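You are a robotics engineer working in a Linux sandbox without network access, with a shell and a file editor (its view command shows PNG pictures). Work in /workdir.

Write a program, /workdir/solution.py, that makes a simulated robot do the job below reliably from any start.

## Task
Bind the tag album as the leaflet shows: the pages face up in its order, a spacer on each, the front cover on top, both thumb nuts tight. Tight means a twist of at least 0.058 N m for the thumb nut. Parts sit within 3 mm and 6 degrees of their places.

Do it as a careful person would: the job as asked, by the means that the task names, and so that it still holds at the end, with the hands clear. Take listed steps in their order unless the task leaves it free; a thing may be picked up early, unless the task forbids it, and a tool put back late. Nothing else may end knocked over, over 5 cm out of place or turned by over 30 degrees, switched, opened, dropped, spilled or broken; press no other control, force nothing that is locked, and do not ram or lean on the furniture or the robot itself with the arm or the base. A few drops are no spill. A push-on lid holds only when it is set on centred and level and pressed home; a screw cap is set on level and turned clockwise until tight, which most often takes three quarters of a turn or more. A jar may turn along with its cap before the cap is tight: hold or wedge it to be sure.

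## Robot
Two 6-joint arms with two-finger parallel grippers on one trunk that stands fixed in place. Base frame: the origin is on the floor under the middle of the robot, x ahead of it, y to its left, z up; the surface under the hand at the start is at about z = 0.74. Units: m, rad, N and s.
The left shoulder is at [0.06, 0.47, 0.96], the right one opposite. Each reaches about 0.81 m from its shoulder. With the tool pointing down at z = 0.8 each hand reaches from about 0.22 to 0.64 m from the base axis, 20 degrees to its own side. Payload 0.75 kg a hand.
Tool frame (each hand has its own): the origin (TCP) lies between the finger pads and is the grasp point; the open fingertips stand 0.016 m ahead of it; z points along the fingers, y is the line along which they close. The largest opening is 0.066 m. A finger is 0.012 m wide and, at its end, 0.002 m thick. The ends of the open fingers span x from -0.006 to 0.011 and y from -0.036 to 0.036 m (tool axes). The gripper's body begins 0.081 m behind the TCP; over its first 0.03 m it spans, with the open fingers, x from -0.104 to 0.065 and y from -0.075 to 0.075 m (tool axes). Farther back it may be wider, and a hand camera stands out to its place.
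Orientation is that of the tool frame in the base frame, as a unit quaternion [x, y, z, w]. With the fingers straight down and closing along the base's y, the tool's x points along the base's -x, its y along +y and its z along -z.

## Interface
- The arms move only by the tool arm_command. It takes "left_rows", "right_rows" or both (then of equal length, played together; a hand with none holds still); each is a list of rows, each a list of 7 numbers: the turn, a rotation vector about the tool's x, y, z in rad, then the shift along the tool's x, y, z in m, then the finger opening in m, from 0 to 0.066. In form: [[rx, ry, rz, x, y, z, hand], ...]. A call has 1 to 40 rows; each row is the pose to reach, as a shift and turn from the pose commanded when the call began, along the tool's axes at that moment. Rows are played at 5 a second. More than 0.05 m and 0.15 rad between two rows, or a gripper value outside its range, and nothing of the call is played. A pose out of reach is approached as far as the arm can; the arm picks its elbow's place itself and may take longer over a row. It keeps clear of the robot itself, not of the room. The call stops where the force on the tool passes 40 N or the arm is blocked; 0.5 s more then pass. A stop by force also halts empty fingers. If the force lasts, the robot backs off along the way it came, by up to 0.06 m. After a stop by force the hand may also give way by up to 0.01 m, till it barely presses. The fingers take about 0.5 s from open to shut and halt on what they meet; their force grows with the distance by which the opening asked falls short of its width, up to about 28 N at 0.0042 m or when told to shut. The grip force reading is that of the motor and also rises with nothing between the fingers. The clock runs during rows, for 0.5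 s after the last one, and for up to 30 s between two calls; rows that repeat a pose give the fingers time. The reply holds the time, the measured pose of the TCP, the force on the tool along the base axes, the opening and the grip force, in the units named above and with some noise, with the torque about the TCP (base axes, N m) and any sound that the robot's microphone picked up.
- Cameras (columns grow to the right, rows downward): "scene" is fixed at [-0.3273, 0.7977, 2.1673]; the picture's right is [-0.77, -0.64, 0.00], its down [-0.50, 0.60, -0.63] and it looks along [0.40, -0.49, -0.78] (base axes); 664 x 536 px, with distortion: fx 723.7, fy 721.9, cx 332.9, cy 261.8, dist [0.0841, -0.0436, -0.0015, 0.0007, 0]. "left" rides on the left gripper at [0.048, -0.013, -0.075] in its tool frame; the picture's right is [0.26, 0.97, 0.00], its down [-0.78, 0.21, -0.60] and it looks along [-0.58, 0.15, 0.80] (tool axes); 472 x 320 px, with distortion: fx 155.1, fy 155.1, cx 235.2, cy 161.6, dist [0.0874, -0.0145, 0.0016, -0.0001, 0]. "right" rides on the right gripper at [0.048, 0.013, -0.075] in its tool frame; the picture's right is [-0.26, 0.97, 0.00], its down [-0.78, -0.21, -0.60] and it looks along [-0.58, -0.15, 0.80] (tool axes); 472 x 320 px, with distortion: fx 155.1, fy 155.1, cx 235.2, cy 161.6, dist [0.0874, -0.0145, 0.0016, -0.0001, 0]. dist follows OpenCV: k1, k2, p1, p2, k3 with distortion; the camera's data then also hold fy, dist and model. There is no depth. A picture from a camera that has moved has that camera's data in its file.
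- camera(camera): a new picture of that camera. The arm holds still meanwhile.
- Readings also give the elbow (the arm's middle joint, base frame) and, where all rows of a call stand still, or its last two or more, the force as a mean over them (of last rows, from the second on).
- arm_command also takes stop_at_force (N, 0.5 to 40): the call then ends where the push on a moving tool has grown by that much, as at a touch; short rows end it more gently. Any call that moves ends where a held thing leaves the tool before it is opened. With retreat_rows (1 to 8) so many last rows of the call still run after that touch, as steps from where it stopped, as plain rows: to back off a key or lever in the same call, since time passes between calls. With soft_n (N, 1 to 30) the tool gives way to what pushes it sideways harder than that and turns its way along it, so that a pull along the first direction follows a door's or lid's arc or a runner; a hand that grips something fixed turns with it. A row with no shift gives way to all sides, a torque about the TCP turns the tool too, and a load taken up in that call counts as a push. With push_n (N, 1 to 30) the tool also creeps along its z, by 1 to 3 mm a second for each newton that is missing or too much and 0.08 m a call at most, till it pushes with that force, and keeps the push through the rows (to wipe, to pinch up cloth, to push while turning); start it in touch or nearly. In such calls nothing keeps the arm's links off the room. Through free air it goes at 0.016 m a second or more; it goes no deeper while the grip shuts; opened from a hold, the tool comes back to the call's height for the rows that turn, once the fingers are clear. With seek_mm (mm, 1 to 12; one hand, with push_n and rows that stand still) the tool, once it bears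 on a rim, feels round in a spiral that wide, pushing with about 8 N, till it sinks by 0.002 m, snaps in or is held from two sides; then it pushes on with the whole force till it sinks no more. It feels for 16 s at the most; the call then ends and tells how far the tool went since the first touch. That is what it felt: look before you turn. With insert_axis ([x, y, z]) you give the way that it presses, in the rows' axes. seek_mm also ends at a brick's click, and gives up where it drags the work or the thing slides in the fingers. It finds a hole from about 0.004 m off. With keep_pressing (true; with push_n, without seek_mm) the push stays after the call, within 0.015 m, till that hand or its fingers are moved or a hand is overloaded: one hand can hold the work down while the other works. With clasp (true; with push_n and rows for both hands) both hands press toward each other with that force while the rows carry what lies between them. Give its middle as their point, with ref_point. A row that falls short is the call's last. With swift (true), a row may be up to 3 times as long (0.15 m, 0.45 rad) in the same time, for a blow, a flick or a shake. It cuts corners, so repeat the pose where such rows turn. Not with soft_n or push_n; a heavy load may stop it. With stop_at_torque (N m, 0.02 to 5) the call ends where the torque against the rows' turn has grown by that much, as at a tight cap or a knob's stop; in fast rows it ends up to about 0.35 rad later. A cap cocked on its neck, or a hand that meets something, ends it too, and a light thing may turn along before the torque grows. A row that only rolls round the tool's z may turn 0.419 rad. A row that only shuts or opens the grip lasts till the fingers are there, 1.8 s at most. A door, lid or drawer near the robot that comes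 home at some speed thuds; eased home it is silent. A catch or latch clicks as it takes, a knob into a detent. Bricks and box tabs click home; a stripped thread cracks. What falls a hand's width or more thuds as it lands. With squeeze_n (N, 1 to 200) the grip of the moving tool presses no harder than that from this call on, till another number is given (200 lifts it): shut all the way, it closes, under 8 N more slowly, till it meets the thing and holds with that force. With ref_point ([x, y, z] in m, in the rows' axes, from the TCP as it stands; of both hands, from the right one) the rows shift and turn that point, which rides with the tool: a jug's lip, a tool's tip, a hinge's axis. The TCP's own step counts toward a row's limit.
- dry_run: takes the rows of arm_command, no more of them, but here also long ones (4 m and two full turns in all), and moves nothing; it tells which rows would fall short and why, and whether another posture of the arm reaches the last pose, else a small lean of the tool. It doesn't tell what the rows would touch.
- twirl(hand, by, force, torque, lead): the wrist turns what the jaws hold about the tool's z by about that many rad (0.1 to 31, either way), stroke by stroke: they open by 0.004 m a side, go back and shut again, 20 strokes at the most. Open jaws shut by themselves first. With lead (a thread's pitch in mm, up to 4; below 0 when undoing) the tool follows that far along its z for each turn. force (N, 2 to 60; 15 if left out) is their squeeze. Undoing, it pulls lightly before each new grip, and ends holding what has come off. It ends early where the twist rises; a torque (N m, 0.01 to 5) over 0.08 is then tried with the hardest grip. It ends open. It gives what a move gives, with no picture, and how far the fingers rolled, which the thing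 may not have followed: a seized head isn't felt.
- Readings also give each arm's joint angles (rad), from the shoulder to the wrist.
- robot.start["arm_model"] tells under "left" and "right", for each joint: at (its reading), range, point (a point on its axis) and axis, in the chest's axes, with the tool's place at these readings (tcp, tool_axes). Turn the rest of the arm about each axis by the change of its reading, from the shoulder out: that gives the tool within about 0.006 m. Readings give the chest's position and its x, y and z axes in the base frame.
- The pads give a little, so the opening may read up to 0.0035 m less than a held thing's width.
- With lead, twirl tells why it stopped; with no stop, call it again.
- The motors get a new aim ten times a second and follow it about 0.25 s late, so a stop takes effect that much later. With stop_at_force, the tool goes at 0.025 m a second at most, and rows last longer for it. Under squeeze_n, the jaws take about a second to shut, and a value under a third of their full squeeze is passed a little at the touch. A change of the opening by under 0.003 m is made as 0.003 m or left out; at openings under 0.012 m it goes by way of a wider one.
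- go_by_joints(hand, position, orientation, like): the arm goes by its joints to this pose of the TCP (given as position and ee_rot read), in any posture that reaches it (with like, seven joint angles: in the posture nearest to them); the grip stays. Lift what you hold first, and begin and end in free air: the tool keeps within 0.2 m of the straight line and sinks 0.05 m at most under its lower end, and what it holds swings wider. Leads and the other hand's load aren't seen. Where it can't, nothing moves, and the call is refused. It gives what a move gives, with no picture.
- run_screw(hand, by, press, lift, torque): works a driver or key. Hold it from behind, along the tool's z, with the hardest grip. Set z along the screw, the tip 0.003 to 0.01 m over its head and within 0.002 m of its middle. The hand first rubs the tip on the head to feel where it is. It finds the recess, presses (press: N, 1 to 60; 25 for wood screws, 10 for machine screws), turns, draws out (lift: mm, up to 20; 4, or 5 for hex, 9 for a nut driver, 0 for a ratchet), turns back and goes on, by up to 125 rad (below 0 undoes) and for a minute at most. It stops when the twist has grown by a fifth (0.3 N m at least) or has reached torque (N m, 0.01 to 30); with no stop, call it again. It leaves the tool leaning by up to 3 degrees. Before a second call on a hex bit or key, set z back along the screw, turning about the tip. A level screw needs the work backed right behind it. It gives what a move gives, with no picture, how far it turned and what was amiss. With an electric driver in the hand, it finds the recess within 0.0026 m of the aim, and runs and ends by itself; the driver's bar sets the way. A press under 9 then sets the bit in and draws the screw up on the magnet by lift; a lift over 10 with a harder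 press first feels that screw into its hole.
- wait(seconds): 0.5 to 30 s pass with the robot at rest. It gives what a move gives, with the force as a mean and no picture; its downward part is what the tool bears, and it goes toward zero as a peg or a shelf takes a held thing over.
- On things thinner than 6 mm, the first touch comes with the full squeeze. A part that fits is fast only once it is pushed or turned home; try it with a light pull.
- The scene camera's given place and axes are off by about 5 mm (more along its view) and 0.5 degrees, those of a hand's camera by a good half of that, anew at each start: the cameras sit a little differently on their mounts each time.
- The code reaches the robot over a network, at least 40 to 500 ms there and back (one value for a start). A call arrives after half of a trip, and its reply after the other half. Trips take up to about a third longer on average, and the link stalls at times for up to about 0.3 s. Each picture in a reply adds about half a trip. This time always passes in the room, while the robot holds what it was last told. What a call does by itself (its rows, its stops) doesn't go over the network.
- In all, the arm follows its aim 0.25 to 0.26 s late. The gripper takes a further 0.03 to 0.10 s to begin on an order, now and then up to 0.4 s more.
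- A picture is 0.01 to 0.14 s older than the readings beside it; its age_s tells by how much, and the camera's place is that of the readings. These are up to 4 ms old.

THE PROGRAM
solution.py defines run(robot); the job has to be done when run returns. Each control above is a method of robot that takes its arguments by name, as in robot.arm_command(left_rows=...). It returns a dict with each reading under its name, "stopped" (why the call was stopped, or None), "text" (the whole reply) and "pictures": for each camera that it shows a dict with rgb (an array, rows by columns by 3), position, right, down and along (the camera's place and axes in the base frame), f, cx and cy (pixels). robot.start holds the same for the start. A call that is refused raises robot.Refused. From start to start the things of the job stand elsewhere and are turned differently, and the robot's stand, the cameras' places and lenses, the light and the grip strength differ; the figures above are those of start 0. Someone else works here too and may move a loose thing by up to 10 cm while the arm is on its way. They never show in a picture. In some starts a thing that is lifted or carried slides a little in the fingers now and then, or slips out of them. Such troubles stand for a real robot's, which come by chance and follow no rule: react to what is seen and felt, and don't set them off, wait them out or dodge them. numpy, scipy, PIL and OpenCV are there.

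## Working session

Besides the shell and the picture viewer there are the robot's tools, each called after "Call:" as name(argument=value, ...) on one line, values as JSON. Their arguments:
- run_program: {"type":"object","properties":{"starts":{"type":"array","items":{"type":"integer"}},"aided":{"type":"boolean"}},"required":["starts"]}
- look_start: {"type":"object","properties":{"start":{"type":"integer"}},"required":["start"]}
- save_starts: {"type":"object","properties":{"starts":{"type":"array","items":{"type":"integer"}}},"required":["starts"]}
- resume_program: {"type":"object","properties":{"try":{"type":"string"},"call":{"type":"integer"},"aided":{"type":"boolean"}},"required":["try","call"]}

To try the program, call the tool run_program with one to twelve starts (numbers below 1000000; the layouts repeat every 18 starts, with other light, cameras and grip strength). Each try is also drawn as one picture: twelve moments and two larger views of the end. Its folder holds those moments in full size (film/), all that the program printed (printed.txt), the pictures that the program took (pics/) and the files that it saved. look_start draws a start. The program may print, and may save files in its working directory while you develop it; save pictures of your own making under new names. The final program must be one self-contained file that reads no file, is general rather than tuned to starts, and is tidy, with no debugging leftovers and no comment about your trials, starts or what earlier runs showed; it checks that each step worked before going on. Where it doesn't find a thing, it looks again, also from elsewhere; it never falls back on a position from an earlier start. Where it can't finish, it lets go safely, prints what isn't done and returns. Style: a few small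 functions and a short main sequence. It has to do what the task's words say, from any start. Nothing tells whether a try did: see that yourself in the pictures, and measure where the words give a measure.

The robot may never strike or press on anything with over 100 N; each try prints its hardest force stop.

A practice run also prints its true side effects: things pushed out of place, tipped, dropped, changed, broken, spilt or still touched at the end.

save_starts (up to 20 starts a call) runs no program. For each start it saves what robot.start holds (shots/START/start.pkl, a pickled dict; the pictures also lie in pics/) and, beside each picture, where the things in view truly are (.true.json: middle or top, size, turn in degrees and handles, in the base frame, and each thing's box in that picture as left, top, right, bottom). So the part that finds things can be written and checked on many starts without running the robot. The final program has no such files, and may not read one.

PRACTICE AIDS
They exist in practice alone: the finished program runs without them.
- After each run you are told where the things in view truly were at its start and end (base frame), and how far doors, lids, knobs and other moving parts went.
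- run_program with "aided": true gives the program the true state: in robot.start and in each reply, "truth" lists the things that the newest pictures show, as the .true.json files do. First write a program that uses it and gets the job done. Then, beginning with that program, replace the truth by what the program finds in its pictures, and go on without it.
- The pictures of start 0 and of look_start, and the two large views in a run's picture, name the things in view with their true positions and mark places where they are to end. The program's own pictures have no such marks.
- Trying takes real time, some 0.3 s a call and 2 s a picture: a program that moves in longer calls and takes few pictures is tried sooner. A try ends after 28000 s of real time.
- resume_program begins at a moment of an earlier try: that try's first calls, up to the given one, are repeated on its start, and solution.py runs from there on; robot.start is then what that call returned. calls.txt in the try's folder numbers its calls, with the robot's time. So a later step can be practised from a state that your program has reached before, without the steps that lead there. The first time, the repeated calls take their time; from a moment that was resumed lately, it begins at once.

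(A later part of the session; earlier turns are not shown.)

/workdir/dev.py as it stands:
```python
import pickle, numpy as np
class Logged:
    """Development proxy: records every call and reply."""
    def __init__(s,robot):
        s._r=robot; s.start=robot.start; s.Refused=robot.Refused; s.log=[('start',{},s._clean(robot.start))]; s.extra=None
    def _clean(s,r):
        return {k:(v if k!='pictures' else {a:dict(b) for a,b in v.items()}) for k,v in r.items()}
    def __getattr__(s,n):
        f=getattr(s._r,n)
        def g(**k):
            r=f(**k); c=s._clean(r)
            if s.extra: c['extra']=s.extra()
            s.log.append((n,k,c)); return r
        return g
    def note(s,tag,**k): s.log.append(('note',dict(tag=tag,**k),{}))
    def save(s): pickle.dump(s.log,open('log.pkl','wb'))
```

```bash
cd /workdir; python3 -c "import matplotlib; print(matplotlib.__version__)"; cat > kin.py <<'E'
import numpy as np
from scipy.spatial.transform import Rotation as Rot
IDX=[0,1,3,4,5,6]
def rv(v): return Rot.from_rotvec(v).as_matrix()
class Kin:
    def __init__(s,start,h):
        m=start['arm_model'][h]; c=np.array(start['chest position'])
        s.at=np.array(m['at'])[IDX]; s.pt=np.array(m['point'])[IDX]+c
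        s.ax=np.array(m['axis'])[IDX]; s.ax/=np.linalg.norm(s.ax,axis=1)[:,None]
        s.p=np.array(m['tcp'])+c; s.R=Rot.from_matrix(np.array(m['tool_axes']).T).as_matrix()
    def fk(s,q,jac=False):
        R=np.eye(3); t=np.zeros(3); A=[];P=[]
        for i in range(6):
            A.append(R@s.ax[i]); P.append(R@s.pt[i]+t)
            Ri=rv(s.ax[i]*(q[i]-s.at[i])); t=t+R@(s.pt[i]-Ri@s.pt[i]); R=R@Ri
        p=R@s.p+t; Rt=R@s.R
        if not jac: return p,Rt
        A=np.array(A);P=np.array(P)
        return p,Rt,np.vstack([np.cross(A,p-P).T,A.T])
    def ik(s,p,R,q):
        q=np.array(q,float)
        for _ in range(30):
            p1,R1,J=s.fk(q,True); e=np.r_[p-p1,Rot.from_matrix(R@R1.T).as_rotvec()]
            q+=np.linalg.solve(J.T@J+1e-8*np.eye(6),J.T@e)
            if np.abs(e).max()<1e-7: break
        return q
E
cat > t2.py <<'E'
import pickle,numpy as np,sys
from kin import *
np.set_printoptions(precision=1,suppress=True,linewidth=200)
L=pickle.load(open(sys.argv[1]+'/log.pkl','rb')); K=Kin(L[0][2],'left')
for i,(n,k,r) in enumerate(L[2:]):
    q=np.array(r['left_joint angles'])[IDX]; pc,Rc=r['extra']['left']
    p=np.array(r['left_position']); R=Rot.from_quat(r['left_ee_rot']).as_matrix()
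    qc=K.ik(pc,Rc,q); qm=K.ik(p,R,q)
    if i==0: p0=pc; q0=qc
    print(i,n[:4],'cmd',(pc-p0)*1e3,'pos',(p-p0)*1e3,'qc',(qc-q0)*1e3,'qc-q',(qc-q)*1e3,'fk',(K.fk(q)[0]-p)*1e3,'F',r['left_wrist_force'])
E
python3 t2.py runs/003_start4 | head -104
```

```text
0 arm_ cmd [0. 0. 0.] pos [-0.1  3.8  3.8] qc [0. 0. 0. 0. 0. 0.] qc-q [ 3.9 12.9 -8.9  1.4 -6.8 -9.6] fk [ 0.2 -0.1  0.2] F [-5.5, 8.3, 0.8]
1 wait cmd [0. 0. 0.] pos [0.5 2.2 3.8] qc [ 0.  0. -0. -0.  0.  0.] qc-q [ 3.9  9.9 -3.9  1.4 -6.8 -9.6] fk [0.3 0.5 0.1] F [-5.3, 7.2, 0.7]
2 wait cmd [0. 0. 0.] pos [0.7 1.8 4. ] qc [ 0.  0. -0. -0.  0. -0.] qc-q [ 3.9  9.9 -1.9  1.4 -5.8 -9.6] fk [0.5 0.3 0.5] F [-5.0, 7.3, 0.3]
3 wait cmd [0. 0. 0.] pos [0.8 1.6 3.8] qc [-0.  0. -0. -0.  0. -0.] qc-q [ 3.9  7.9 -1.9  1.4 -5.8 -5.6] fk [ 0.4  0.6 -0.3] F [-3.8, 6.0, 0.0]
4 arm_ cmd [3. 0. 0.] pos [1.9 0.2 3.2] qc [ -4.7   6.4 -11.3  -0.    5.   -4.7] qc-q [-0.9  9.3 -4.2  1.4 -1.9 -7.3] fk [0.5 0.4 0.3] F [-6.5, 9.1, 0.0]
5 arm_ cmd [6. 0. 0.] pos [4.5 0.2 3.4] qc [ -9.5  12.8 -22.8  -0.   10.   -9.5] qc-q [-2.6  8.7 -3.7  1.4 -2.8 -7. ] fk [ 0.1 -0.1 -0. ] F [-6.8, 10.0, -0.5]
6 arm_ cmd [9. 0. 0.] pos [7.4 0.1 3.2] qc [-14.1  19.4 -34.5  -0.   15.1 -14.1] qc-q [-4.3  8.3 -4.4  1.4 -2.7 -7.7] fk [-0.6 -0.3 -0.2] F [-6.4, 8.7, -1.1]
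7 arm_ cmd [12.  0.  0.] pos [10.6  0.   2.9] qc [-18.8  26.  -46.4  -0.   20.4 -18.8] qc-q [-2.9  8.9 -6.3  1.4 -0.4 -7.4] fk [-0.3  0.2 -0.1] F [-7.8, 8.9, -0.8]
8 arm_ cmd [15.  0.  0.] pos [14.   0.   3.2] qc [-23.4  32.8 -58.5  -0.   25.7 -23.4] qc-q [-2.5  7.7 -2.4  1.4 -1.1 -5. ] fk [-0.  -0.4  0.1] F [-7.6, 9.6, -1.7]
9 arm_ cmd [18.  0.  0.] pos [17.3  0.2  3.3] qc [-28.   39.6 -70.8  -0.   31.2 -28. ] qc-q [-2.1  7.5 -2.7  1.4 -2.6 -4.6] fk [-0.4 -0.2 -0.2] F [-7.7, 10.2, -0.7]
10 arm_ cmd [21.  0.  0.] pos [20.1  0.1  2.9] qc [-32.5  46.6 -83.3  -0.   36.7 -32.6] qc-q [-1.7  9.5 -5.2  1.4 -2.1 -5.1] fk [-0.3  0.4  0.5] F [-7.8, 9.2, -1.5]
11 arm_ cmd [24.  0.  0.] pos [23.1  0.2  3.3] qc [-37.1  53.7 -96.1  -0.   42.4 -37.1] qc-q [-2.2  7.6 -2.   1.4 -4.4 -6.7] fk [-0.3 -0.1  0.1] F [-7.5, 9.1, -0.6]
12 arm_ cmd [21.  0.  0.] pos [23.4  0.4  3.2] qc [-32.5  46.6 -83.3  -0.   36.7 -32.6] qc-q [  4.3   0.5  10.8   1.4 -10.1  -0.1] fk [0.2 0.4 0.2] F [1.4, -1.5, 2.6]
13 arm_ cmd [18.  0.  0.] pos [20.   0.   0.2] qc [-28.   39.6 -70.8  -0.   31.2 -28. ] qc-q [  2.9  -6.5  14.3   1.4 -10.6   0.4] fk [0.2 0.  0.6] F [4.4, -4.4, 2.3]
14 arm_ cmd [15.  0.  0.] pos [17.   0.9 -3.8] qc [-23.4  32.8 -58.5  -0.   25.7 -23.4] qc-q [  2.5 -13.3  12.6   1.4 -11.1   2. ] fk [-0.6 -0.2  0.5] F [4.9, -6.4, 1.3]
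15 arm_ cmd [12.  0.  0.] pos [12.7  0.8 -7.6] qc [-18.8  26.  -46.4  -0.   20.4 -18.8] qc-q [  2.1 -20.1  10.7   1.4  -9.4  -0.4] fk [0.1 0.4 0.3] F [5.5, -7.7, 0.1]
16 arm_ cmd [9. 0. 0.] pos [10.2  1.1 -9.8] qc [-14.1  19.4 -34.5  -0.   15.1 -14.1] qc-q [  2.7 -26.7  14.6   1.4  -9.7   1.3] fk [ 0.1 -0.1  0.3] F [7.2, -8.5, 0.3]
17 arm_ cmd [6. 0. 0.] pos [  6.9   2.4 -13.8] qc [ -9.5  12.8 -22.8  -0.   10.   -9.5] qc-q [  4.4 -33.3  12.3   1.4 -10.8  -0. ] fk [0.2 0.3 0.3] F [8.2, -10.8, -1.6]
18 arm_ cmd [3. 0. 0.] pos [  3.8   2.1 -13.7] qc [ -4.7   6.4 -11.3  -0.    5.   -4.7] qc-q [  4.1 -34.7  12.8   1.4 -10.9  -0.3] fk [ 0.2  0.5 -0.3] F [7.7, -9.7, -1.2]
19 arm_ cmd [0. 0. 0.] pos [  1.1   2.  -13.5] qc [ 0. -0.  0.  0. -0. -0.] qc-q [  3.9 -34.1  14.1   1.4 -10.8  -0.6] fk [0.1 0.1 0.2] F [8.1, -10.7, -0.8]
20 arm_ cmd [-3.  0.  0.] pos [ -2.1   1.9 -13.9] qc [ 4.8 -6.3 11.1  0.  -4.9  4.8] qc-q [  2.6 -35.4  13.3   1.4 -10.7   0.2] fk [-0.4  0.1 -0.2] F [8.2, -9.7, -1.4]
21 arm_ cmd [-6.  0.  0.] pos [ -4.7   1.8 -13.4] qc [  9.6 -12.5  22.1   0.   -9.6   9.6] qc-q [  4.5 -34.6  13.2   1.4  -9.4   2. ] fk [ 0.2  0.5 -0.3] F [7.4, -9.6, -1.0]
22 arm_ cmd [-9.  0.  0.] pos [ -7.7   1.9 -14. ] qc [ 14.4 -18.6  32.9   0.  -14.3  14.4] qc-q [  4.3 -35.7  14.    1.4  -9.1   1.9] fk [0.2 0.1 0. ] F [7.5, -9.9, -0.8]
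23 arm_ cmd [-12.   0.   0.] pos [-10.7   1.7 -12.9] qc [ 19.3 -24.6  43.5   0.  -18.9  19.3] qc-q [  3.2 -34.7  15.6   1.4 -11.7  -0.3] fk [-0.2 -0.1 -0. ] F [6.9, -10.2, -0.6]
24 arm_ cmd [-15.   0.   0.] pos [-14.2   1.6 -13. ] qc [ 24.2 -30.5  53.9   0.  -23.4  24.2] qc-q [  3.1 -34.6  14.1   1.4  -9.2  -1.3] fk [ 0.3 -0.  -0.3] F [7.4, -9.7, -1.1]
25 arm_ cmd [-18.   0.   0.] pos [-17.3   1.5 -12.4] qc [ 29.2 -36.4  64.2   0.  -27.9  29.2] qc-q [  3.1 -33.5  13.4   1.4 -10.7  -1.4] fk [ 0.2  0.3 -0.5] F [7.4, -9.5, -1.5]
26 arm_ cmd [-21.   0.   0.] pos [-20.3   1.5 -12.2] qc [ 34.2 -42.1  74.4   0.  -32.2  34.2] qc-q [  3.  -32.2  15.5   1.4 -11.   -1.4] fk [ 0.6 -0.3  0.6] F [7.2, -10.3, -1.2]
27 arm_ cmd [-24.   0.   0.] pos [-22.7   1.8 -12.8] qc [ 39.2 -47.8  84.3   0.  -36.5  39.2] qc-q [  2.1 -34.9  14.5   1.5 -10.3  -0.4] fk [-0.6 -0.5 -0.4] F [6.7, -9.5, -1.3]
28 arm_ cmd [-21.   0.   0.] pos [-23.3   1.5 -12.3] qc [ 34.2 -42.1  74.4   0.  -32.2  34.2] qc-q [ -3.  -25.2   2.5   1.4  -6.   -5.4] fk [-0.2 -0.   0.5] F [2.5, -5.1, -2.5]
29 arm_ cmd [-18.   0.   0.] pos [-21.1   2.5 -11.3] qc [ 29.2 -36.4  64.2   0.  -27.9  29.2] qc-q [ -1.9 -19.5  -5.6   1.4  -1.7  -6.4] fk [0.4 0.2 0.1] F [-2.7, 3.8, -3.9]
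30 arm_ cmd [-15.   0.   0.] pos [-17.2   2.   -8.3] qc [ 24.2 -30.5  53.9   0.  -23.4  24.2] qc-q [ -1.9 -13.6  -4.9   1.4  -1.2  -8.3] fk [ 0.  -0.   0.1] F [-3.7, 4.0, -1.9]
31 arm_ cmd [-12.   0.   0.] pos [-13.9   1.7  -5.3] qc [ 19.3 -24.6  43.5   0.  -18.9  19.3] qc-q [-1.8 -7.7 -5.4  1.4 -1.7 -7.3] fk [-0.1  0.  -0. ] F [-4.5, 5.9, -3.3]
32 arm_ cmd [-9.  0.  0.] pos [-11.5   0.8  -2.7] qc [ 14.4 -18.6  32.9   0.  -14.3  14.4] qc-q [-2.7 -1.7 -6.   1.4 -2.1 -9.1] fk [0.3 0.5 0.2] F [-4.8, 6.9, -1.9]
33 arm_ cmd [-6.  0.  0.] pos [-7.9 -0.2  1.6] qc [  9.6 -12.5  22.1   0.   -9.6   9.6] qc-q [-4.5  4.4 -2.8  1.4 -2.4 -9. ] fk [-0.3 -0.2 -0.2] F [-6.2, 7.5, -1.3]
34 arm_ cmd [-3.  0.  0.] pos [-4.9 -0.6  2.9] qc [ 4.8 -6.3 11.1  0.  -4.9  4.8] qc-q [-4.4  8.6 -2.7  1.4 -1.7 -7.8] fk [ 0.1 -0.2  0.7] F [-6.6, 7.9, -0.6]
35 arm_ cmd [0. 0. 0.] pos [-1.8 -0.1  3.5] qc [ 0.  0. -0. -0.  0.  0.] qc-q [-3.1  9.9 -4.9  1.4 -1.8 -7.6] fk [0.1 0.1 0.1] F [-7.6, 9.6, -0.5]
36 wait cmd [0. 0. 0.] pos [-1.1 -0.3  3.7] qc [ 0.  0. -0. -0.  0. -0.] qc-q [-3.1  9.9 -3.9  1.4 -1.8 -5.6] fk [-0.4  0.1  0.2] F [-5.4, 7.4, -1.5]
37 arm_ cmd [0. 3. 0.] pos [-0.2  1.5  2.9] qc [-3.5 -8.6 15.2 -0.  -6.6 -3.5] qc-q [-3.6  1.3 10.3  1.4 -8.5 -8.1] fk [-0.2 -0.6  0.7] F [2.7, -3.9, 2.6]
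38 arm_ cmd [0. 6. 0.] pos [-0.2  4.2 -0.7] qc [ -7.  -17.   30.2  -0.  -13.2  -7. ] qc-q [-3.2 -7.1 12.3  2.4 -8.  -7.6] fk [ 0.1 -0.   0.6] F [3.2, -4.0, 1.2]
39 arm_ cmd [0. 9. 0.] pos [-0.5  7.9 -4.6] qc [-10.6 -25.4  44.9  -0.  -19.6 -10.6] qc-q [ -3.7 -15.5  13.1   2.4 -11.4  -8.2] fk [-0.4 -0.   0.5] F [4.2, -7.2, 0.8]
40 arm_ cmd [ 0. 12.  0.] pos [-0.9 11.6 -8.5] qc [-14.2 -33.7  59.5  -0.  -25.8 -14.2] qc-q [ -4.4 -23.8  13.6   2.4 -10.6  -7.8] fk [-0.5 -0.6  0.5] F [6.9, -8.6, -0.1]
41 arm_ cmd [ 0. 15.  0.] pos [ -1.7  15.3 -12.5] qc [-17.9 -41.8  73.8  -0.  -32.  -17.8] qc-q [ -4.  -31.9  12.9   2.4 -10.8  -6.4] fk [-0.1 -0.4  0.3] F [6.6, -10.8, -0.5]
42 arm_ cmd [ 0. 18.  0.] pos [ -1.1  18.1 -13. ] qc [-21.5 -49.9  87.9  -0.  -38.1 -21.5] qc-q [ -2.7 -33.   13.1   2.4  -8.9  -6.1] fk [ 0.  -0.1  0.4] F [6.9, -10.3, -2.5]
43 arm_ cmd [ 0. 21.  0.] pos [ -1.6  21.5 -12.3] qc [-25.2 -57.9 101.9  -0.  -44.  -25.2] qc-q [ -2.4 -31.    9.    2.4  -8.8  -6.8] fk [ 0.   0.4 -0.4] F [7.1, -9.8, -2.2]
44 arm_ cmd [ 0. 24.  0.] pos [ -1.   24.2 -12. ] qc [-29.  -65.8 115.6  -0.  -49.9 -29. ] qc-q [ -3.1 -31.9  12.7   2.4  -9.7  -7.5] fk [-0.3 -0.3 -0. ] F [6.8, -9.1, -2.0]
45 arm_ cmd [ 0. 21.  0.] pos [ -0.9  24.2 -11.9] qc [-25.2 -57.9 101.9  -0.  -44.  -25.2] qc-q [  0.6 -24.   -1.    2.4  -3.8  -3.8] fk [-0.4 -0.3 -0.1] F [-0.3, 1.5, -3.8]
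46 arm_ cmd [ 0. 18.  0.] pos [ -1.  22. -10.] qc [-21.5 -49.9  87.9  -0.  -38.1 -21.5] qc-q [  2.3 -16.   -7.9   2.4   0.1  -0.1] fk [-0.  -0.1 -0.1] F [-3.1, 3.7, -4.0]
47 arm_ cmd [ 0. 15.  0.] pos [-0.1 17.3 -4.5] qc [-17.9 -41.8  73.8  -0.  -32.  -17.8] qc-q [ 1.  -7.9 -5.1  2.4 -2.8 -1.4] fk [-0.8  0.5 -0.8] F [-3.8, 5.7, -2.3]
48 arm_ cmd [ 0. 12.  0.] pos [ 0.3 14.9 -1.6] qc [-14.2 -33.7  59.5  -0.  -25.8 -14.2] qc-q [ 2.6  0.2 -6.4  2.4  0.4  1.2] fk [ 0.  -0.4 -0.1] F [-4.5, 6.9, -2.1]
49 arm_ cmd [0. 9. 0.] pos [ 0.6 10.9  3.3] qc [-10.6 -25.4  44.9  -0.  -19.6 -10.6] qc-q [ 1.3  8.5 -3.9  2.4 -2.4 -1.2] fk [-0.3 -0.5 -0.2] F [-6.8, 7.6, -0.9]
50 arm_ cmd [0. 6. 0.] pos [1.1 8.2 3.3] qc [ -7.  -17.   30.2  -0.  -13.2  -7. ] qc-q [ 2.8  9.9 -4.7  2.4 -1.  -0.6] fk [-0.1 -0.4  0.3] F [-4.9, 9.1, -1.2]
51 arm_ cmd [0. 3. 0.] pos [0.9 4.9 3.4] qc [-3.5 -8.6 15.2 -0.  -6.6 -3.5] qc-q [ 3.4  9.3 -5.7  2.4 -1.5 -1.1] fk [ 0.1  0.4 -0.3] F [-5.6, 9.5, -1.3]
52 arm_ cmd [0. 0. 0.] pos [0.8 1.7 3.6] qc [ 0.  0. -0. -0.  0. -0.] qc-q [ 1.9  9.9 -3.9  2.4 -1.8 -0.6] fk [-0.1 -0.3  0.3] F [-6.6, 9.4, -1.0]
53 arm_ cmd [ 0. -3.  0.] pos [ 1.2 -1.2  3.7] qc [  3.5   8.7 -15.5   0.    6.8   3.5] qc-q [ 3.3  9.6 -3.3  2.4 -4.   0.9] fk [-0.   0.3  0.2] F [-5.6, 9.8, -0.9]
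54 arm_ cmd [ 0. -6.  0.] pos [ 1.3 -4.1  3.2] qc [  6.9  17.5 -31.2   0.   13.7   6.9] qc-q [ 3.8  7.4 -1.   2.4 -4.1  1.3] fk [ 0.3 -0.   0.3] F [-5.7, 10.5, 0.0]
55 arm_ cmd [ 0. -9.  0.] pos [ 0.8 -7.1  3. ] qc [ 10.3  26.4 -47.1   0.   20.7  10.3] qc-q [ 1.2  8.3 -5.   2.4 -2.1  0.7] fk [-0.6 -0.3 -0.2] F [-6.5, 9.9, -0.7]
56 arm_ cmd [  0. -12.   0.] pos [  0.9 -10.1   3.3] qc [ 13.7  35.5 -63.4   0.   27.9  13.7] qc-q [ 3.6 10.4 -7.3  2.4  0.1  1.1] fk [ 0.3  0.4 -0. ] F [-6.5, 10.2, -1.0]
57 arm_ cmd [  0. -15.   0.] pos [  1.2 -13.1   3.3] qc [ 17.   44.7 -79.9   0.   35.2  17. ] qc-q [ 2.9  8.6 -2.8  2.4 -3.6  0.4] fk [-0.1 -0.1  0.4] F [-5.9, 10.6, -1.2]
58 arm_ cmd [  0. -18.   0.] pos [  1.5 -16.2   3.1] qc [ 20.3  54.  -96.8   0.   42.7  20.3] qc-q [ 3.2  7.9 -2.6  2.5 -3.1  0.7] fk [-0.2  0.   0.3] F [-7.6, 10.3, -1.1]
59 arm_ cmd [  0. -21.   0.] pos [  1.5 -19.5   2.7] qc [  23.6   63.5 -113.9    0.    50.4   23.6] qc-q [ 2.5  6.4 -1.8  2.5 -2.4  0. ] fk [-0.3 -0.1  0.2] F [-7.4, 10.2, -1.5]
60 arm_ cmd [  0. -24.   0.] pos [  1.6 -21.6   2.9] qc [  26.9   73.2 -131.4    0.    58.3   26.8] qc-q [ 3.7  9.1 -7.3  2.5  0.4  0.2] fk [-0.3 -0.  -0.2] F [-6.6, 10.7, -1.4]
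61 arm_ cmd [  0. -21.   0.] pos [  0.9 -22.1   2.4] qc [  23.6   63.5 -113.9    0.    50.4   23.6] qc-q [-0.5 -1.6 12.2  2.5 -9.4 -3. ] fk [0.  0.1 0.3] F [2.5, -3.9, 2.7]
62 arm_ cmd [  0. -18.   0.] pos [  0.  -19.5  -1.7] qc [ 20.3  54.  -96.8   0.   42.7  20.3] qc-q [ -2.8 -11.1  15.4   2.5 -10.1  -6.3] fk [-0.  -0.2  0.4] F [4.4, -6.0, 1.3]
63 arm_ cmd [  0. -15.   0.] pos [ -0.7 -15.4  -6.7] qc [ 17.   44.7 -79.9   0.   35.2  17. ] qc-q [ -2.1 -20.4  14.2   2.4 -11.6  -8.6] fk [0.2 0.1 0.2] F [5.5, -8.4, 0.4]
64 arm_ cmd [  0. -12.   0.] pos [ -1.1 -11.8 -11. ] qc [ 13.7  35.5 -63.4   0.   27.9  13.7] qc-q [ -2.4 -29.6  14.7   2.4 -12.9  -5.9] fk [-0.1  0.1 -0.1] F [6.1, -10.0, 0.1]
65 arm_ cmd [ 0. -9.  0.] pos [ -1.5  -8.3 -14.6] qc [ 10.3  26.4 -47.1   0.   20.7  10.3] qc-q [ -1.8 -33.7  10.    2.4  -7.1  -6.3] fk [0.3 0.2 0.1] F [8.1, -11.9, -1.2]
66 arm_ cmd [ 0. -6.  0.] pos [ -1.4  -5.4 -14.5] qc [  6.9  17.5 -31.2   0.   13.7   6.9] qc-q [ -2.2 -33.6  13.    2.4  -7.1  -5.7] fk [ 0.5 -0.5  1. ] F [7.8, -11.0, -0.4]
67 arm_ cmd [ 0. -3.  0.] pos [ -2.4  -2.9 -13.7] qc [  3.5   8.7 -15.5   0.    6.8   3.5] qc-q [ -5.7 -34.4  12.7   2.4 -11.   -8.1] fk [-0.4 -0.3 -0.2] F [7.6, -11.3, -1.3]
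68 arm_ cmd [0. 0. 0.] pos [ -1.7   0.7 -13.9] qc [-0. -0.  0. -0. -0.  0.] qc-q [ -3.1 -32.1  10.1   2.4  -8.8  -5.6] fk [-0.1 -0.1  0.5] F [7.2, -10.5, -0.2]
69 wait cmd [0. 0. 0.] pos [ -1.8   1.2 -13.6] qc [-0. -0.  0. -0. -0.  0.] qc-q [ -3.1 -31.1   7.1   2.4  -8.8  -5.6] fk [-0.5  0.  -0.1] F [5.5, -9.9, -1.6]
70 arm_ cmd [0. 0. 3.] pos [ -1.7   1.5 -13.2] qc [ 0.  -3.3 -4.5  0.   7.9 -0. ] qc-q [ -2.1 -34.4   2.6   2.4  -0.9  -5.6] fk [-0.2  0.  -0.5] F [2.3, -3.3, -3.1]
71 arm_ cmd [0. 0. 6.] pos [ -2.5   2.6 -11.2] qc [ 0.  -6.6 -9.2  0.  15.8 -0. ] qc-q [ -2.1 -33.7  -2.1   2.4  -2.   -5.6] fk [-0.2  0.1 -0.4] F [0.6, -1.4, -4.1]
72 arm_ cmd [0. 0. 9.] pos [-2.8  3.  -9.2] qc [  0.   -9.8 -14.    0.   23.8  -0. ] qc-q [ -2.1 -33.9  -3.9   2.4  -1.   -5.6] fk [-0.1 -0.1 -0. ] F [-1.1, 0.9, -5.2]
73 arm_ cmd [ 0.  0. 12.] pos [-3.   3.4 -5.8] qc [  0.  -12.9 -18.9   0.   31.8  -0. ] qc-q [ -2.1 -31.   -6.8   2.4  -2.   -5.6] fk [-0.3  0.1  0.2] F [-1.0, 0.1, -4.1]
74 arm_ cmd [ 0.  0. 15.] pos [-2.3  2.7 -2.5] qc [  0.  -15.9 -24.    0.   39.9  -0. ] qc-q [ -2.1 -34.   -0.8   2.4  -3.9  -5.6] fk [-0.3 -0.2  0. ] F [-0.7, 0.8, -4.0]
75 arm_ cmd [ 0.  0. 18.] pos [-2.3  2.7  0.2] qc [  0.  -18.9 -29.1   0.   48.   -0. ] qc-q [ -2.1 -34.   -3.    2.4  -2.8  -5.6] fk [-0.4  0.  -0.3] F [-0.2, 0.5, -4.6]
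76 arm_ cmd [ 0.  0. 21.] pos [-2.2  2.7  2.4] qc [  0.  -21.8 -34.4   0.   56.2  -0. ] qc-q [ -2.1 -34.9  -4.3   2.4   0.4  -5.6] fk [-0.4 -0.2 -0.3] F [-0.9, 1.5, -4.6]
77 arm_ cmd [ 0.  0. 24.] pos [-2.1  2.6  5.5] qc [  0.  -24.6 -39.9   0.   64.4  -0. ] qc-q [ -2.1 -34.7  -4.8   2.4  -0.4  -5.6] fk [-0.5 -0.  -0.4] F [-0.7, -0.1, -4.7]
78 arm_ cmd [ 0.  0. 21.] pos [-1.9  2.5  5.9] qc [  0.  -21.8 -34.4   0.   56.2  -0. ] qc-q [ -2.1 -31.9   2.7   2.4  -8.6  -5.6] fk [-0.4 -0.4 -0.2] F [2.4, -3.8, -1.7]
79 arm_ cmd [ 0.  0. 18.] pos [-1.1  1.1  6. ] qc [  0.  -18.9 -29.1   0.   48.   -0. ] qc-q [ -2.1 -29.    8.    2.4  -7.8  -5.6] fk [-0.2 -0.4 -0.4] F [6.1, -7.9, -0.6]
80 arm_ cmd [ 0.  0. 15.] pos [-0.3  0.2  6. ] qc [  0.  -15.9 -24.    0.   39.9  -0. ] qc-q [ -2.1 -24.   13.2   2.4 -10.9  -5.6] fk [-0.3 -0.4  0.6] F [5.6, -8.1, 0.5]
81 arm_ cmd [ 0.  0. 12.] pos [-0.1 -0.2  5.1] qc [  0.  -12.9 -18.9   0.   31.8  -0. ] qc-q [ -2.1 -21.   12.2   2.4 -12.   -5.6] fk [-0.7  0.2 -0.2] F [6.1, -7.9, 0.3]
82 arm_ cmd [0. 0. 9.] pos [0.  0.1 3. ] qc [  0.   -9.8 -14.    0.   23.8  -0. ] qc-q [ -2.1 -17.9  10.1   2.4  -8.   -5.6] fk [-0.5 -0.4 -0.2] F [4.4, -7.8, 1.4]
83 arm_ cmd [0. 0. 6.] pos [-0.1  0.   1.8] qc [ 0.  -6.6 -9.2  0.  15.8 -0. ] qc-q [ -2.1 -14.7   9.9   2.4  -9.   -5.6] fk [-0.4 -0.3 -0.4] F [6.0, -6.9, 0.6]
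84 arm_ cmd [0. 0. 3.] pos [ 0.2 -0.4  0.9] qc [ 0.  -3.3 -4.5  0.   7.9 -0. ] qc-q [ -2.1 -11.4  12.6   2.4 -11.9  -5.6] fk [-0.5 -0.2 -0.1] F [3.8, -6.8, 1.3]
85 arm_ cmd [0. 0. 0.] pos [ 0.7 -1.2  0.3] qc [-0.  0. -0. -0.  0. -0.] qc-q [ -2.1  -8.1  14.1   2.4 -10.8  -5.6] fk [-0.4 -0.2 -0.4] F [3.3, -5.8, 2.3]
86 arm_ cmd [ 0.  0. -3.] pos [ 0.7 -0.9 -1.5] qc [-0.   3.4  4.4 -0.  -7.8  0. ] qc-q [ -2.1  -4.7  13.5   2.4 -11.7  -5.6] fk [-0.5 -0.5 -0. ] F [2.4, -5.5, 2.0]
87 arm_ cmd [ 0.  0. -6.] pos [ 0.6 -1.  -3.2] qc [ -0.    6.9   8.7  -0.  -15.6   0. ] qc-q [ -2.1  -1.2  10.8   2.4 -10.4  -5.6] fk [-0.5 -0.2 -0.3] F [3.1, -3.6, 1.6]
88 arm_ cmd [ 0.  0. -9.] pos [ 1.  -1.2 -4.3] qc [ -0.   10.5  12.9  -0.  -23.4   0. ] qc-q [ -2.1   2.4  13.    2.4 -11.2  -5.6] fk [-0.4 -0.6  0.2] F [2.6, -3.1, 1.6]
89 arm_ cmd [  0.   0. -12.] pos [ 1.3 -1.6 -5.1] qc [ -0.   14.1  16.9  -0.  -31.1   0. ] qc-q [ -2.1   6.   13.1   2.4 -11.9  -5.6] fk [-0.6 -0.4 -0.1] F [1.2, -3.0, 2.5]
90 arm_ cmd [  0.   0. -15.] pos [ 1.  -1.3 -7.8] qc [ -0.   17.8  20.9  -0.  -38.7   0. ] qc-q [-0.1  9.7  9.   2.4 -7.5 -5.6] fk [ 0.5 -0.1  0.3] F [1.8, -1.7, 3.8]
91 arm_ cmd [  0.   0. -18.] pos [  1.4  -1.3 -10.7] qc [ -0.   21.6  24.7  -0.  -46.3   0. ] qc-q [ -0.1   8.5  10.8   2.4 -11.1  -4.6] fk [-0.   0.1  0.1] F [0.1, 0.3, 1.6]
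92 arm_ cmd [  0.   0. -21.] pos [  1.7  -1.4 -13.8] qc [ -0.   25.5  28.4  -0.  -53.9   0. ] qc-q [-0.1  8.4  9.5  2.4 -8.7 -4.6] fk [-0.2  0.  -0.2] F [0.6, -1.9, 2.8]
93 arm_ cmd [  0.   0. -24.] pos [  1.4  -1.5 -15.9] qc [ -0.   29.4  32.   -0.  -61.4   0. ] qc-q [ -0.1   9.3   9.1   2.4 -11.2  -4.6] fk [-0.2  0.5 -0.8] F [1.5, -1.1, 2.8]
94 arm_ cmd [  0.   0. -21.] pos [  1.2  -1.2 -16.3] qc [ -0.   25.5  28.4  -0.  -53.9   0. ] qc-q [-0.1  5.4  5.5  2.4 -3.7 -4.6] fk [-0.   0.2 -0.4] F [-3.7, 3.0, 0.3]
95 arm_ cmd [  0.   0. -18.] pos [  0.5  -0.6 -16.5] qc [ -0.   21.6  24.7  -0.  -46.3   0. ] qc-q [-0.1  1.5  1.8  2.4 -1.1 -4.6] fk [ 0.1  0.4 -0.2] F [-3.4, 3.8, 0.0]
96 arm_ cmd [  0.   0. -15.] pos [  0.    0.6 -16.6] qc [ -0.   17.8  20.9  -0.  -38.7   0. ] qc-q [-0.1 -2.3  0.   2.4 -0.5 -4.6] fk [ 0.1 -0.1  0.5] F [-4.0, 4.9, -0.7]
97 arm_ cmd [  0.   0. -12.] pos [ -0.6   1.5 -15.6] qc [ -0.   14.1  16.9  -0.  -31.1   0. ] qc-q [-0.1 -6.  -1.9  2.4 -2.9 -4.6] fk [-0.1  0.1  0. ] F [-4.4, 5.7, -2.2]
98 arm_ cmd [ 0.  0. -9.] pos [ -1.3   2.3 -15.4] qc [ -0.   10.5  12.9  -0.  -23.4   0. ] qc-q [-0.1 -9.6 -5.   2.4 -1.2 -4.6] fk [0.1 0.  0.1] F [-4.1, 5.3, -2.4]
99 arm_ cmd [ 0.  0. -6.] pos [ -1.2   2.4 -13.8] qc [ -0.    6.9   8.7  -0.  -15.6   0. ] qc-q [ -0.1 -13.2  -3.2   2.4  -1.4  -4.6] fk [ 0.1 -0.2  0.2] F [-3.7, 5.8, -3.0]
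100 arm_ cmd [ 0.  0. -3.] pos [ -1.2   2.4 -12.7] qc [-0.   3.4  4.4 -0.  -7.8  0. ] qc-q [ -0.1 -16.7  -4.5   2.4  -0.7  -4.6] fk [-0.2  0.2 -0. ] F [-2.2, 3.9, -2.7]
101 arm_ cmd [0. 0. 0.] pos [ -1.6   2.9 -11.7] qc [-0. -0.  0. -0. -0. -0.] qc-q [ -0.1 -20.1  -4.9   2.4   0.2  -4.6] fk [ 0.1 -0.2  0.1] F [-1.5, 3.6, -3.6]
102 wait cmd [0. 0. 0.] pos [ -1.2   2.3 -10.9] qc [-0. -0.  0.  0. -0. -0.] qc-q [ -0.1 -18.1  -3.9   2.4   0.2  -4.6] fk [-0.   0.1  0.6] F [-1.2, 1.1, -2.9]
103 arm_ cmd [0. 0. 0.] pos [-1.   2.9 -8.4] qc [  2.3   5.8 -10.2  -6.1  12.6   4.1] qc-q [  2.2 -12.3  -7.1  -1.7  -0.3  -0.5] fk [-0.2  0.1  0.2] F [-3.5, 4.1, -3.4]Traceback (most recent call last):
  File "<string>", line 1, in <module>
    import matplotlib; print(matplotlib.__version__)
    ^^^^^^^^^^^^^^^^^
ModuleNotFoundError: No module named 'matplotlib'
Exception ignored on flushing sys.stdout:
BrokenPipeError: [Errno 32] Broken pipe
```

```bash
cd /workdir; python3 t2.py runs/003_start4 | tail -62 | awk '{print}' | sed -e 's/cmd.*qc \[/qc [/' -e 's/fk.*//' | sed -n '1,62p' | awk 'NR%2==0' | cut -c1-130 | head -32
cat > ctl.py <<'E'
import numpy as np
from scipy.spatial.transform import Rotation as Rot
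from kin import *
def down(yaw): return rv([0,0,yaw])@np.diag([-1.,1,-1])
def logR(R): return Rot.from_matrix(R).as_rotvec()
class Arm:
    def __init__(s,robot,h):
        s.robot=robot; s.h=h; s.K=Kin(robot.start,h); s.w=0.066
        s.read(robot.start); s.cmd=s.q.copy()
        s.half=np.array([3,21.5,8.5,4,4.3,4])*1e-3; s.mid=np.array([0,-12.5,4.5,0,-6,0])*1e-3
    def read(s,r):
        h=s.h; s.r=r
        s.p=np.array(r[h+'_position']); s.R=Rot.from_quat(r[h+'_ee_rot']).as_matrix()
        s.q=s.K.ik(s.p,s.R,np.array(r[h+'_joint angles'])[IDX])
    def move(s,p,R,v=0.025,comp=True,hold=1,**kw):
        p=np.array(p); d=p-s.p; a=logR(R@s.R.T)
        n=int(max(np.linalg.norm(d)/v,np.linalg.norm(a)/0.1))+1
        p0,R0=s.K.fk(s.cmd); rows=[]; q=s.q; c=s.cmd.copy(); sg=np.zeros(6); q0=s.q.copy()
        for i in range(1,n+1):
            q1=s.K.ik(s.p+d*i/n,rv(a*i/n)@s.R,q)
            mv=np.abs(q1-q)>3e-4; sg=np.where(mv,np.sign(q1-q),sg)
            c=np.where(mv,q1+s.mid+sg*s.half,c); q=np.where(mv,q1,q)
            pc,Rc=s.K.fk(c); rows.append([float(x) for x in (*logR(R0.T@Rc),*(R0.T@(pc-p0)),s.w)])
        r=s.robot.arm_command(**{s.h+'_rows':rows+rows[-1:]*hold},**kw)
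        s.cmd=c; s.read(r); lag=c-s.q
        if hasattr(s.robot,'note'): s.robot.note('lag',h=s.h,lag=lag,sg=sg,q=s.q,q0=q0,want=q,err=s.p-p)
        moved=(sg!=0)&(np.abs(s.q-q0)>2e-3)
        s.mid=np.where(moved,lag-sg*s.half,np.clip(s.mid,lag-s.half,lag+s.half))
        if r['stopped']: print('stopped',r['stopped'])
        return r
E
cat > solution.py <<'E'
import numpy as np, sys
sys.path.insert(0,'/workdir')
from dev import Logged
from ctl import *
def run(robot):
    robot=Logged(robot)
    rng=np.random.default_rng(1)
    T=robot.start['truth']
    A={h:Arm(robot,h) for h in('left','right')}
    def look(h,p,R):
        a=A[h]; a.move(p,R); robot.camera(camera=h)
    bc=[t for t in T if t['name']=='back cover'][0]
    A['right'].move([0.3,-0.3,1.0],down(0))
    for h,sg in(('left',1),('right',-1)):
        a=A[h]
        pages=sorted([t for t in T if t['name'] in('album page','front cover') and t['centre'][1]*sg>0],key=lambda t:t['centre'][0])
        sp=sorted([t for t in T if t['name'] in('spine spacer','thumb nut') and t['centre'][1]*sg>0],key=lambda t:t['centre'][0])
        for t in pages:
            c=np.array(t['centre']); y=np.radians(t['yaw']); u=np.array([np.cos(y),np.sin(y),0])
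            look(h,c-u*0.05+[0,0,0.09],down(y))
            look(h,c-u*0.05+[0,0,0.035],down(y))
            look(h,c-u*0.02+[0,0,0.035],down(y))
            look(h,c+[0,0,0.05],down(y+0.7*sg))
            look(h,c+[-0.02,0,0.05],down(y+1.5))
        for t in sp:
            c=np.array(t['centre']); y=-np.pi/2
            look(h,c+[0,0,0.04],down(y))
            look(h,c+[0,0,0.04],down(y+0.8))
        a.move(a.p+[0,0,0.08],a.R)
        c=np.array(bc['centre']); y=np.radians(bc['yaw']); u=np.array([np.cos(y),np.sin(y),0])
        c=c-u*0.057; c[2]=0.83
        if h=='right': c=c+u*0.03
        a.move(c+[0,0,0.03],down(y))
        look(h,c,down(y))
        for d in ([0,-0.01,0],[0,-0.02,0],[0,-0.01,0],[0,0,0],[0.01,0,0],[0,0,0],[-0.01,0,0],[0,0,0],[0,0,0.01],[0,0,0]):
            look(h,c+d,down(y))
        for d in ([0.03,0,0],[0,0,0],[-0.03,0,0],[0,0,0],[0,0.03,0],[0,0,0],[0,-0.03,0],[0,0,0],[0,0,0.05],[0,0,0],[0,0,-0.05],[0,0,0]):
            look(h,c,rv(d)@down(y))
        for dy in (0.6,1.2,1.8,2.4,3.0):
            look(h,c+u*0.03,down(y+dy))
        a.move([0.3,0.3*sg,1.0],down(0))
    robot.save()
E
```

```text
105 arm_ qc [  6.9  17.6 -31.  -18.2  37.8  11.9] qc-q [  3.8  -0.5 -11.8   0.2   4.    2.3] 
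107 arm_ qc [ 11.4  29.7 -52.  -29.9  63.2  19.2] qc-q [  2.3  11.6 -13.9  -2.5   7.4   2.6] 
109 arm_ qc [  6.9  17.6 -31.  -18.2  37.8  11.9] qc-q [ -2.2  -2.5   7.2   5.2 -13.   -4.7] 
111 arm_ qc [  2.3   5.8 -10.2  -6.1  12.6   4.1] qc-q [ -4.8 -14.3   6.9  10.3  -5.3  -5.5] 
113 arm_ qc [ -2.3  -5.7  10.2   6.2 -12.5  -4.3] qc-q [ -4.5 -23.8  10.3   7.7  -9.3  -4.8] 
115 arm_ qc [ -7.  -16.9  30.3  19.  -37.4 -13.2] qc-q [ -3.2 -34.   11.4   8.4  -8.2  -4.8] 
117 arm_ qc [-11.8 -27.8  50.1  32.1 -62.1 -22.7] qc-q [ -2.9 -35.9  17.2   8.6 -14.9  -4.3] 
119 arm_ qc [ -7.  -16.9  30.3  19.  -37.4 -13.2] qc-q [  1.8 -23.   -4.6  -0.6   7.8   5.2] 
121 arm_ qc [ -2.3  -5.7  10.2   6.2 -12.5  -4.3] qc-q [  1.5 -11.8  -1.7   3.7  -2.3   0.2] 
123 wait qc [ 0.  0. -0. -0.  0. -0.] qc-q [ 3.9 -6.1 -1.9 -0.6 -1.8  4.4] 
125 arm_ qc [ -6.3   8.5 -15.   16.7  18.5 -11.2] qc-q [-2.4  2.4 -4.9  7.2 -1.4 -6.8] 
127 arm_ qc [-12.6  17.3 -30.3  33.2  37.1 -21.8] qc-q [ -5.7   9.2  -6.2  11.6   0.3 -10.4] 
129 arm_ qc [-12.6  17.3 -30.3  33.2  37.1 -21.8] qc-q [-0.7  2.2  6.8 -0.4 -4.7 -1.4] 
131 arm_ qc [ -6.3   8.5 -15.   16.7  18.5 -11.2] qc-q [ 2.6 -6.6 11.1  4.2 -8.4  2.2] 
133 arm_ qc [ 0. -0.  0. -0. -0.  0.] qc-q [  3.9 -15.1   9.1  -0.6  -8.8   4.4] 
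135 arm_ qc [  6.4  -8.3  14.8 -17.1 -18.2  11.7] qc-q [  3.2 -23.4   4.   -0.7  -3.    6.2] 
137 arm_ qc [ 12.8 -16.3  29.5 -34.6 -36.2  24.1] qc-q [  2.7 -29.4  10.6  -2.1  -7.    5.5] 
139 arm_ qc [ 12.8 -16.3  29.5 -34.6 -36.2  24.1] qc-q [ -1.3 -29.4   4.6  11.9  -3.   -2.5] 
141 arm_ qc [  6.4  -8.3  14.8 -17.1 -18.2  11.7] qc-q [ -3.8 -19.4  -8.    5.3   3.   -2.8] 
143 arm_ qc [ 0. -0.  0. -0. -0.  0.] qc-q [ -3.1 -11.1  -8.9   9.4   5.2  -4.6] 
145 arm_ qc [-0.  0. -0.  0.  0. 10.] qc-q [ -3.1 -11.1  -4.9   6.4   5.2   5.4] 
147 arm_ qc [-0.  0. -0.  0.  0. 30.] qc-q [ -2.1 -11.1  -4.9   6.5   5.2  -0.6] 
149 arm_ qc [-0.  0. -0.  0.  0. 50.] qc-q [ -2.1 -10.1  -4.9   4.5   5.2   3.4] 
151 arm_ qc [-0.  0. -0.  0.  0. 30.] qc-q [ -2.1 -10.1  -3.9   4.5  -1.8  -5.6] 
153 arm_ qc [-0.  0. -0.  0.  0. 10.] qc-q [ -2.1 -10.1  -1.9   6.4  -3.8  -6.6] 
155 arm_ qc [  0.  -0.   0.  -0.  -0. -10.] qc-q [ -2.1 -10.1  -1.9   4.4  -3.8  -5.6] 
157 arm_ qc [  0.  -0.   0.  -0.  -0. -30.] qc-q [ -0.1 -10.1  -1.9   2.4  -1.8  -9.6] 
159 arm_ qc [  0.  -0.   0.  -0.  -0. -50.] qc-q [ -0.1 -10.1  -1.9   2.4  -1.8  -1.6] 
161 arm_ qc [  0.  -0.   0.  -0.  -0. -30.] qc-q [ -0.1 -10.1   0.1   6.4  -1.8  -2.6] 
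163 arm_ qc [  0.  -0.   0.  -0.  -0. -10.] qc-q [ -0.1 -10.1   0.1   4.4  -5.8  -1.6] 
165 wait qc [-0.  0. -0. -0.  0. -0.] qc-q [-2.1 -8.1  0.1  6.4 -5.8 -0.6] 
```

Call:
run_program(starts=[4,11], aided=true)

```text
start 4: the program ran to its end; ended at 212 s after 207 calls; force stops 0; side effects: none; picture: runs/004_start4/film.png
truly, at the start (base frame, m): back cover middle [0.362, -0.002, 0.767], turned -89.0 degrees; album page middle [0.49, 0.298, 0.76], turned -90.0 degrees; spine spacer middle [0.29, 0.168, 0.758], turned -90.0 degrees; album page middle [0.298, -0.337, 0.76], turned -86.0 degrees; spine spacer middle [0.39, 0.168, 0.758], turned -90.0 degrees; album page middle [0.29, 0.298, 0.76], turned -90.0 degrees; spine spacer middle [0.49, 0.168, 0.758], turned -90.0 degrees; album page middle [0.398, -0.33, 0.76], turned -86.0 degrees; spine spacer middle [0.289, -0.208, 0.758], turned -86.0 degrees; album page middle [0.39, 0.298, 0.76], turned -90.0 degrees; spine spacer middle [0.388, -0.2, 0.758], turned -86.0 degrees; front cover middle [0.498, -0.322, 0.757], turned -86.0 degrees; thumb nut middle [0.479, -0.187, 0.755], turned -111.0 degrees; thumb nut middle [0.515, -0.196, 0.755], turned 94.0 degrees; page board middle [0.39, 0.263, 0.748], turned -90.0 degrees; cover board middle [0.395, -0.295, 0.748], turned -86.0 degrees
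truly, at the end (base frame, m): back cover middle [0.362, -0.002, 0.767], turned -89.0 degrees; album page middle [0.49, 0.298, 0.76], turned -90.0 degrees; spine spacer middle [0.29, 0.168, 0.758], turned -90.0 degrees; album page middle [0.298, -0.337, 0.76], turned -86.0 degrees; spine spacer middle [0.39, 0.168, 0.758], turned -90.0 degrees; album page middle [0.29, 0.298, 0.76], turned -90.0 degrees; spine spacer middle [0.49, 0.168, 0.758], turned -90.0 degrees; album page middle [0.398, -0.33, 0.76], turned -86.0 degrees; spine spacer middle [0.289, -0.208, 0.758], turned -86.0 degrees; album page middle [0.39, 0.298, 0.76], turned -90.0 degrees; spine spacer middle [0.388, -0.2, 0.758], turned -86.0 degrees; front cover middle [0.498, -0.322, 0.757], turned -86.0 degrees; thumb nut middle [0.479, -0.187, 0.755], turned -111.0 degrees; thumb nut middle [0.515, -0.196, 0.755], turned 94.0 degrees; cover board middle [0.395, -0.295, 0.748], turned -86.0 degrees; page board middle [0.39, 0.263, 0.748], turned -90.0 degrees

start 11: the program crashed; ended at 202 s after 163 calls; force stops 0; side effects: none; picture: runs/004_start11/film.png
truly, at the start (base frame, m): back cover middle [0.383, 0.011, 0.767], turned -100.0 degrees; album page middle [0.491, 0.297, 0.76], turned -87.0 degrees; spine spacer middle [0.297, 0.158, 0.758], turned -87.0 degrees; album page middle [0.28, -0.321, 0.76], turned -90.0 degrees; spine spacer middle [0.397, 0.162, 0.758], turned -87.0 degrees; album page middle [0.291, 0.287, 0.76], turned -87.0 degrees; spine spacer middle [0.497, 0.167, 0.758], turned -87.0 degrees; album page middle [0.38, -0.321, 0.76], turned -90.0 degrees; spine spacer middle [0.281, -0.191, 0.758], turned -90.0 degrees; album page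 middle [0.391, 0.292, 0.76], turned -87.0 degrees; spine spacer middle [0.381, -0.191, 0.758], turned -90.0 degrees; front cover middle [0.48, -0.322, 0.757], turned -90.0 degrees; thumb nut middle [0.456, -0.197, 0.755], turned 90.0 degrees; thumb nut middle [0.511, -0.187, 0.755], turned -141.0 degrees; page board middle [0.392, 0.257, 0.748], turned -87.0 degrees; cover board middle [0.381, -0.286, 0.748], turned -90.0 degrees
truly, at the end (base frame, m): back cover middle [0.383, 0.011, 0.767], turned -100.0 degrees; album page middle [0.491, 0.297, 0.76], turned -87.0 degrees; spine spacer middle [0.297, 0.158, 0.758], turned -87.0 degrees; album page middle [0.28, -0.321, 0.76], turned -90.0 degrees; spine spacer middle [0.397, 0.162, 0.758], turned -87.0 degrees; album page middle [0.291, 0.287, 0.76], turned -87.0 degrees; spine spacer middle [0.497, 0.167, 0.758], turned -87.0 degrees; album page middle [0.38, -0.321, 0.76], turned -90.0 degrees; spine spacer middle [0.281, -0.191, 0.758], turned -90.0 degrees; album page middle [0.391, 0.292, 0.76], turned -87.0 degrees; spine spacer middle [0.381, -0.191, 0.758], turned -90.0 degrees; front cover middle [0.48, -0.322, 0.757], turned -90.0 degrees; thumb nut middle [0.456, -0.197, 0.755], turned 90.0 degrees; thumb nut middle [0.511, -0.187, 0.755], turned -141.0 degrees; page board middle [0.392, 0.257, 0.748], turned -87.0 degrees; leaflet middle [0.711, 0.04, 0.873], turned -85.0 degrees
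Traceback (most recent call last):
  File "solution.py", line 36, in run
    look(h,c+d,down(y))
    ~~~~^^^^^^^^^^^^^^^
  File "solution.py", line 11, in look
    a=A[h]; a.move(p,R); robot.camera(camera=h)
            ~~~~~~^^^^^
  File "/workdir/ctl.py", line 24, in move
    r=s.robot.arm_command(**{s.h+'_rows':rows+rows[-1:]*hold},**kw)
  File "/workdir/dev.py", line 11, in g
    r=f(**k); c=s._clean(r)
Refused: row 1 steps farther than a row can; nothing moved
```

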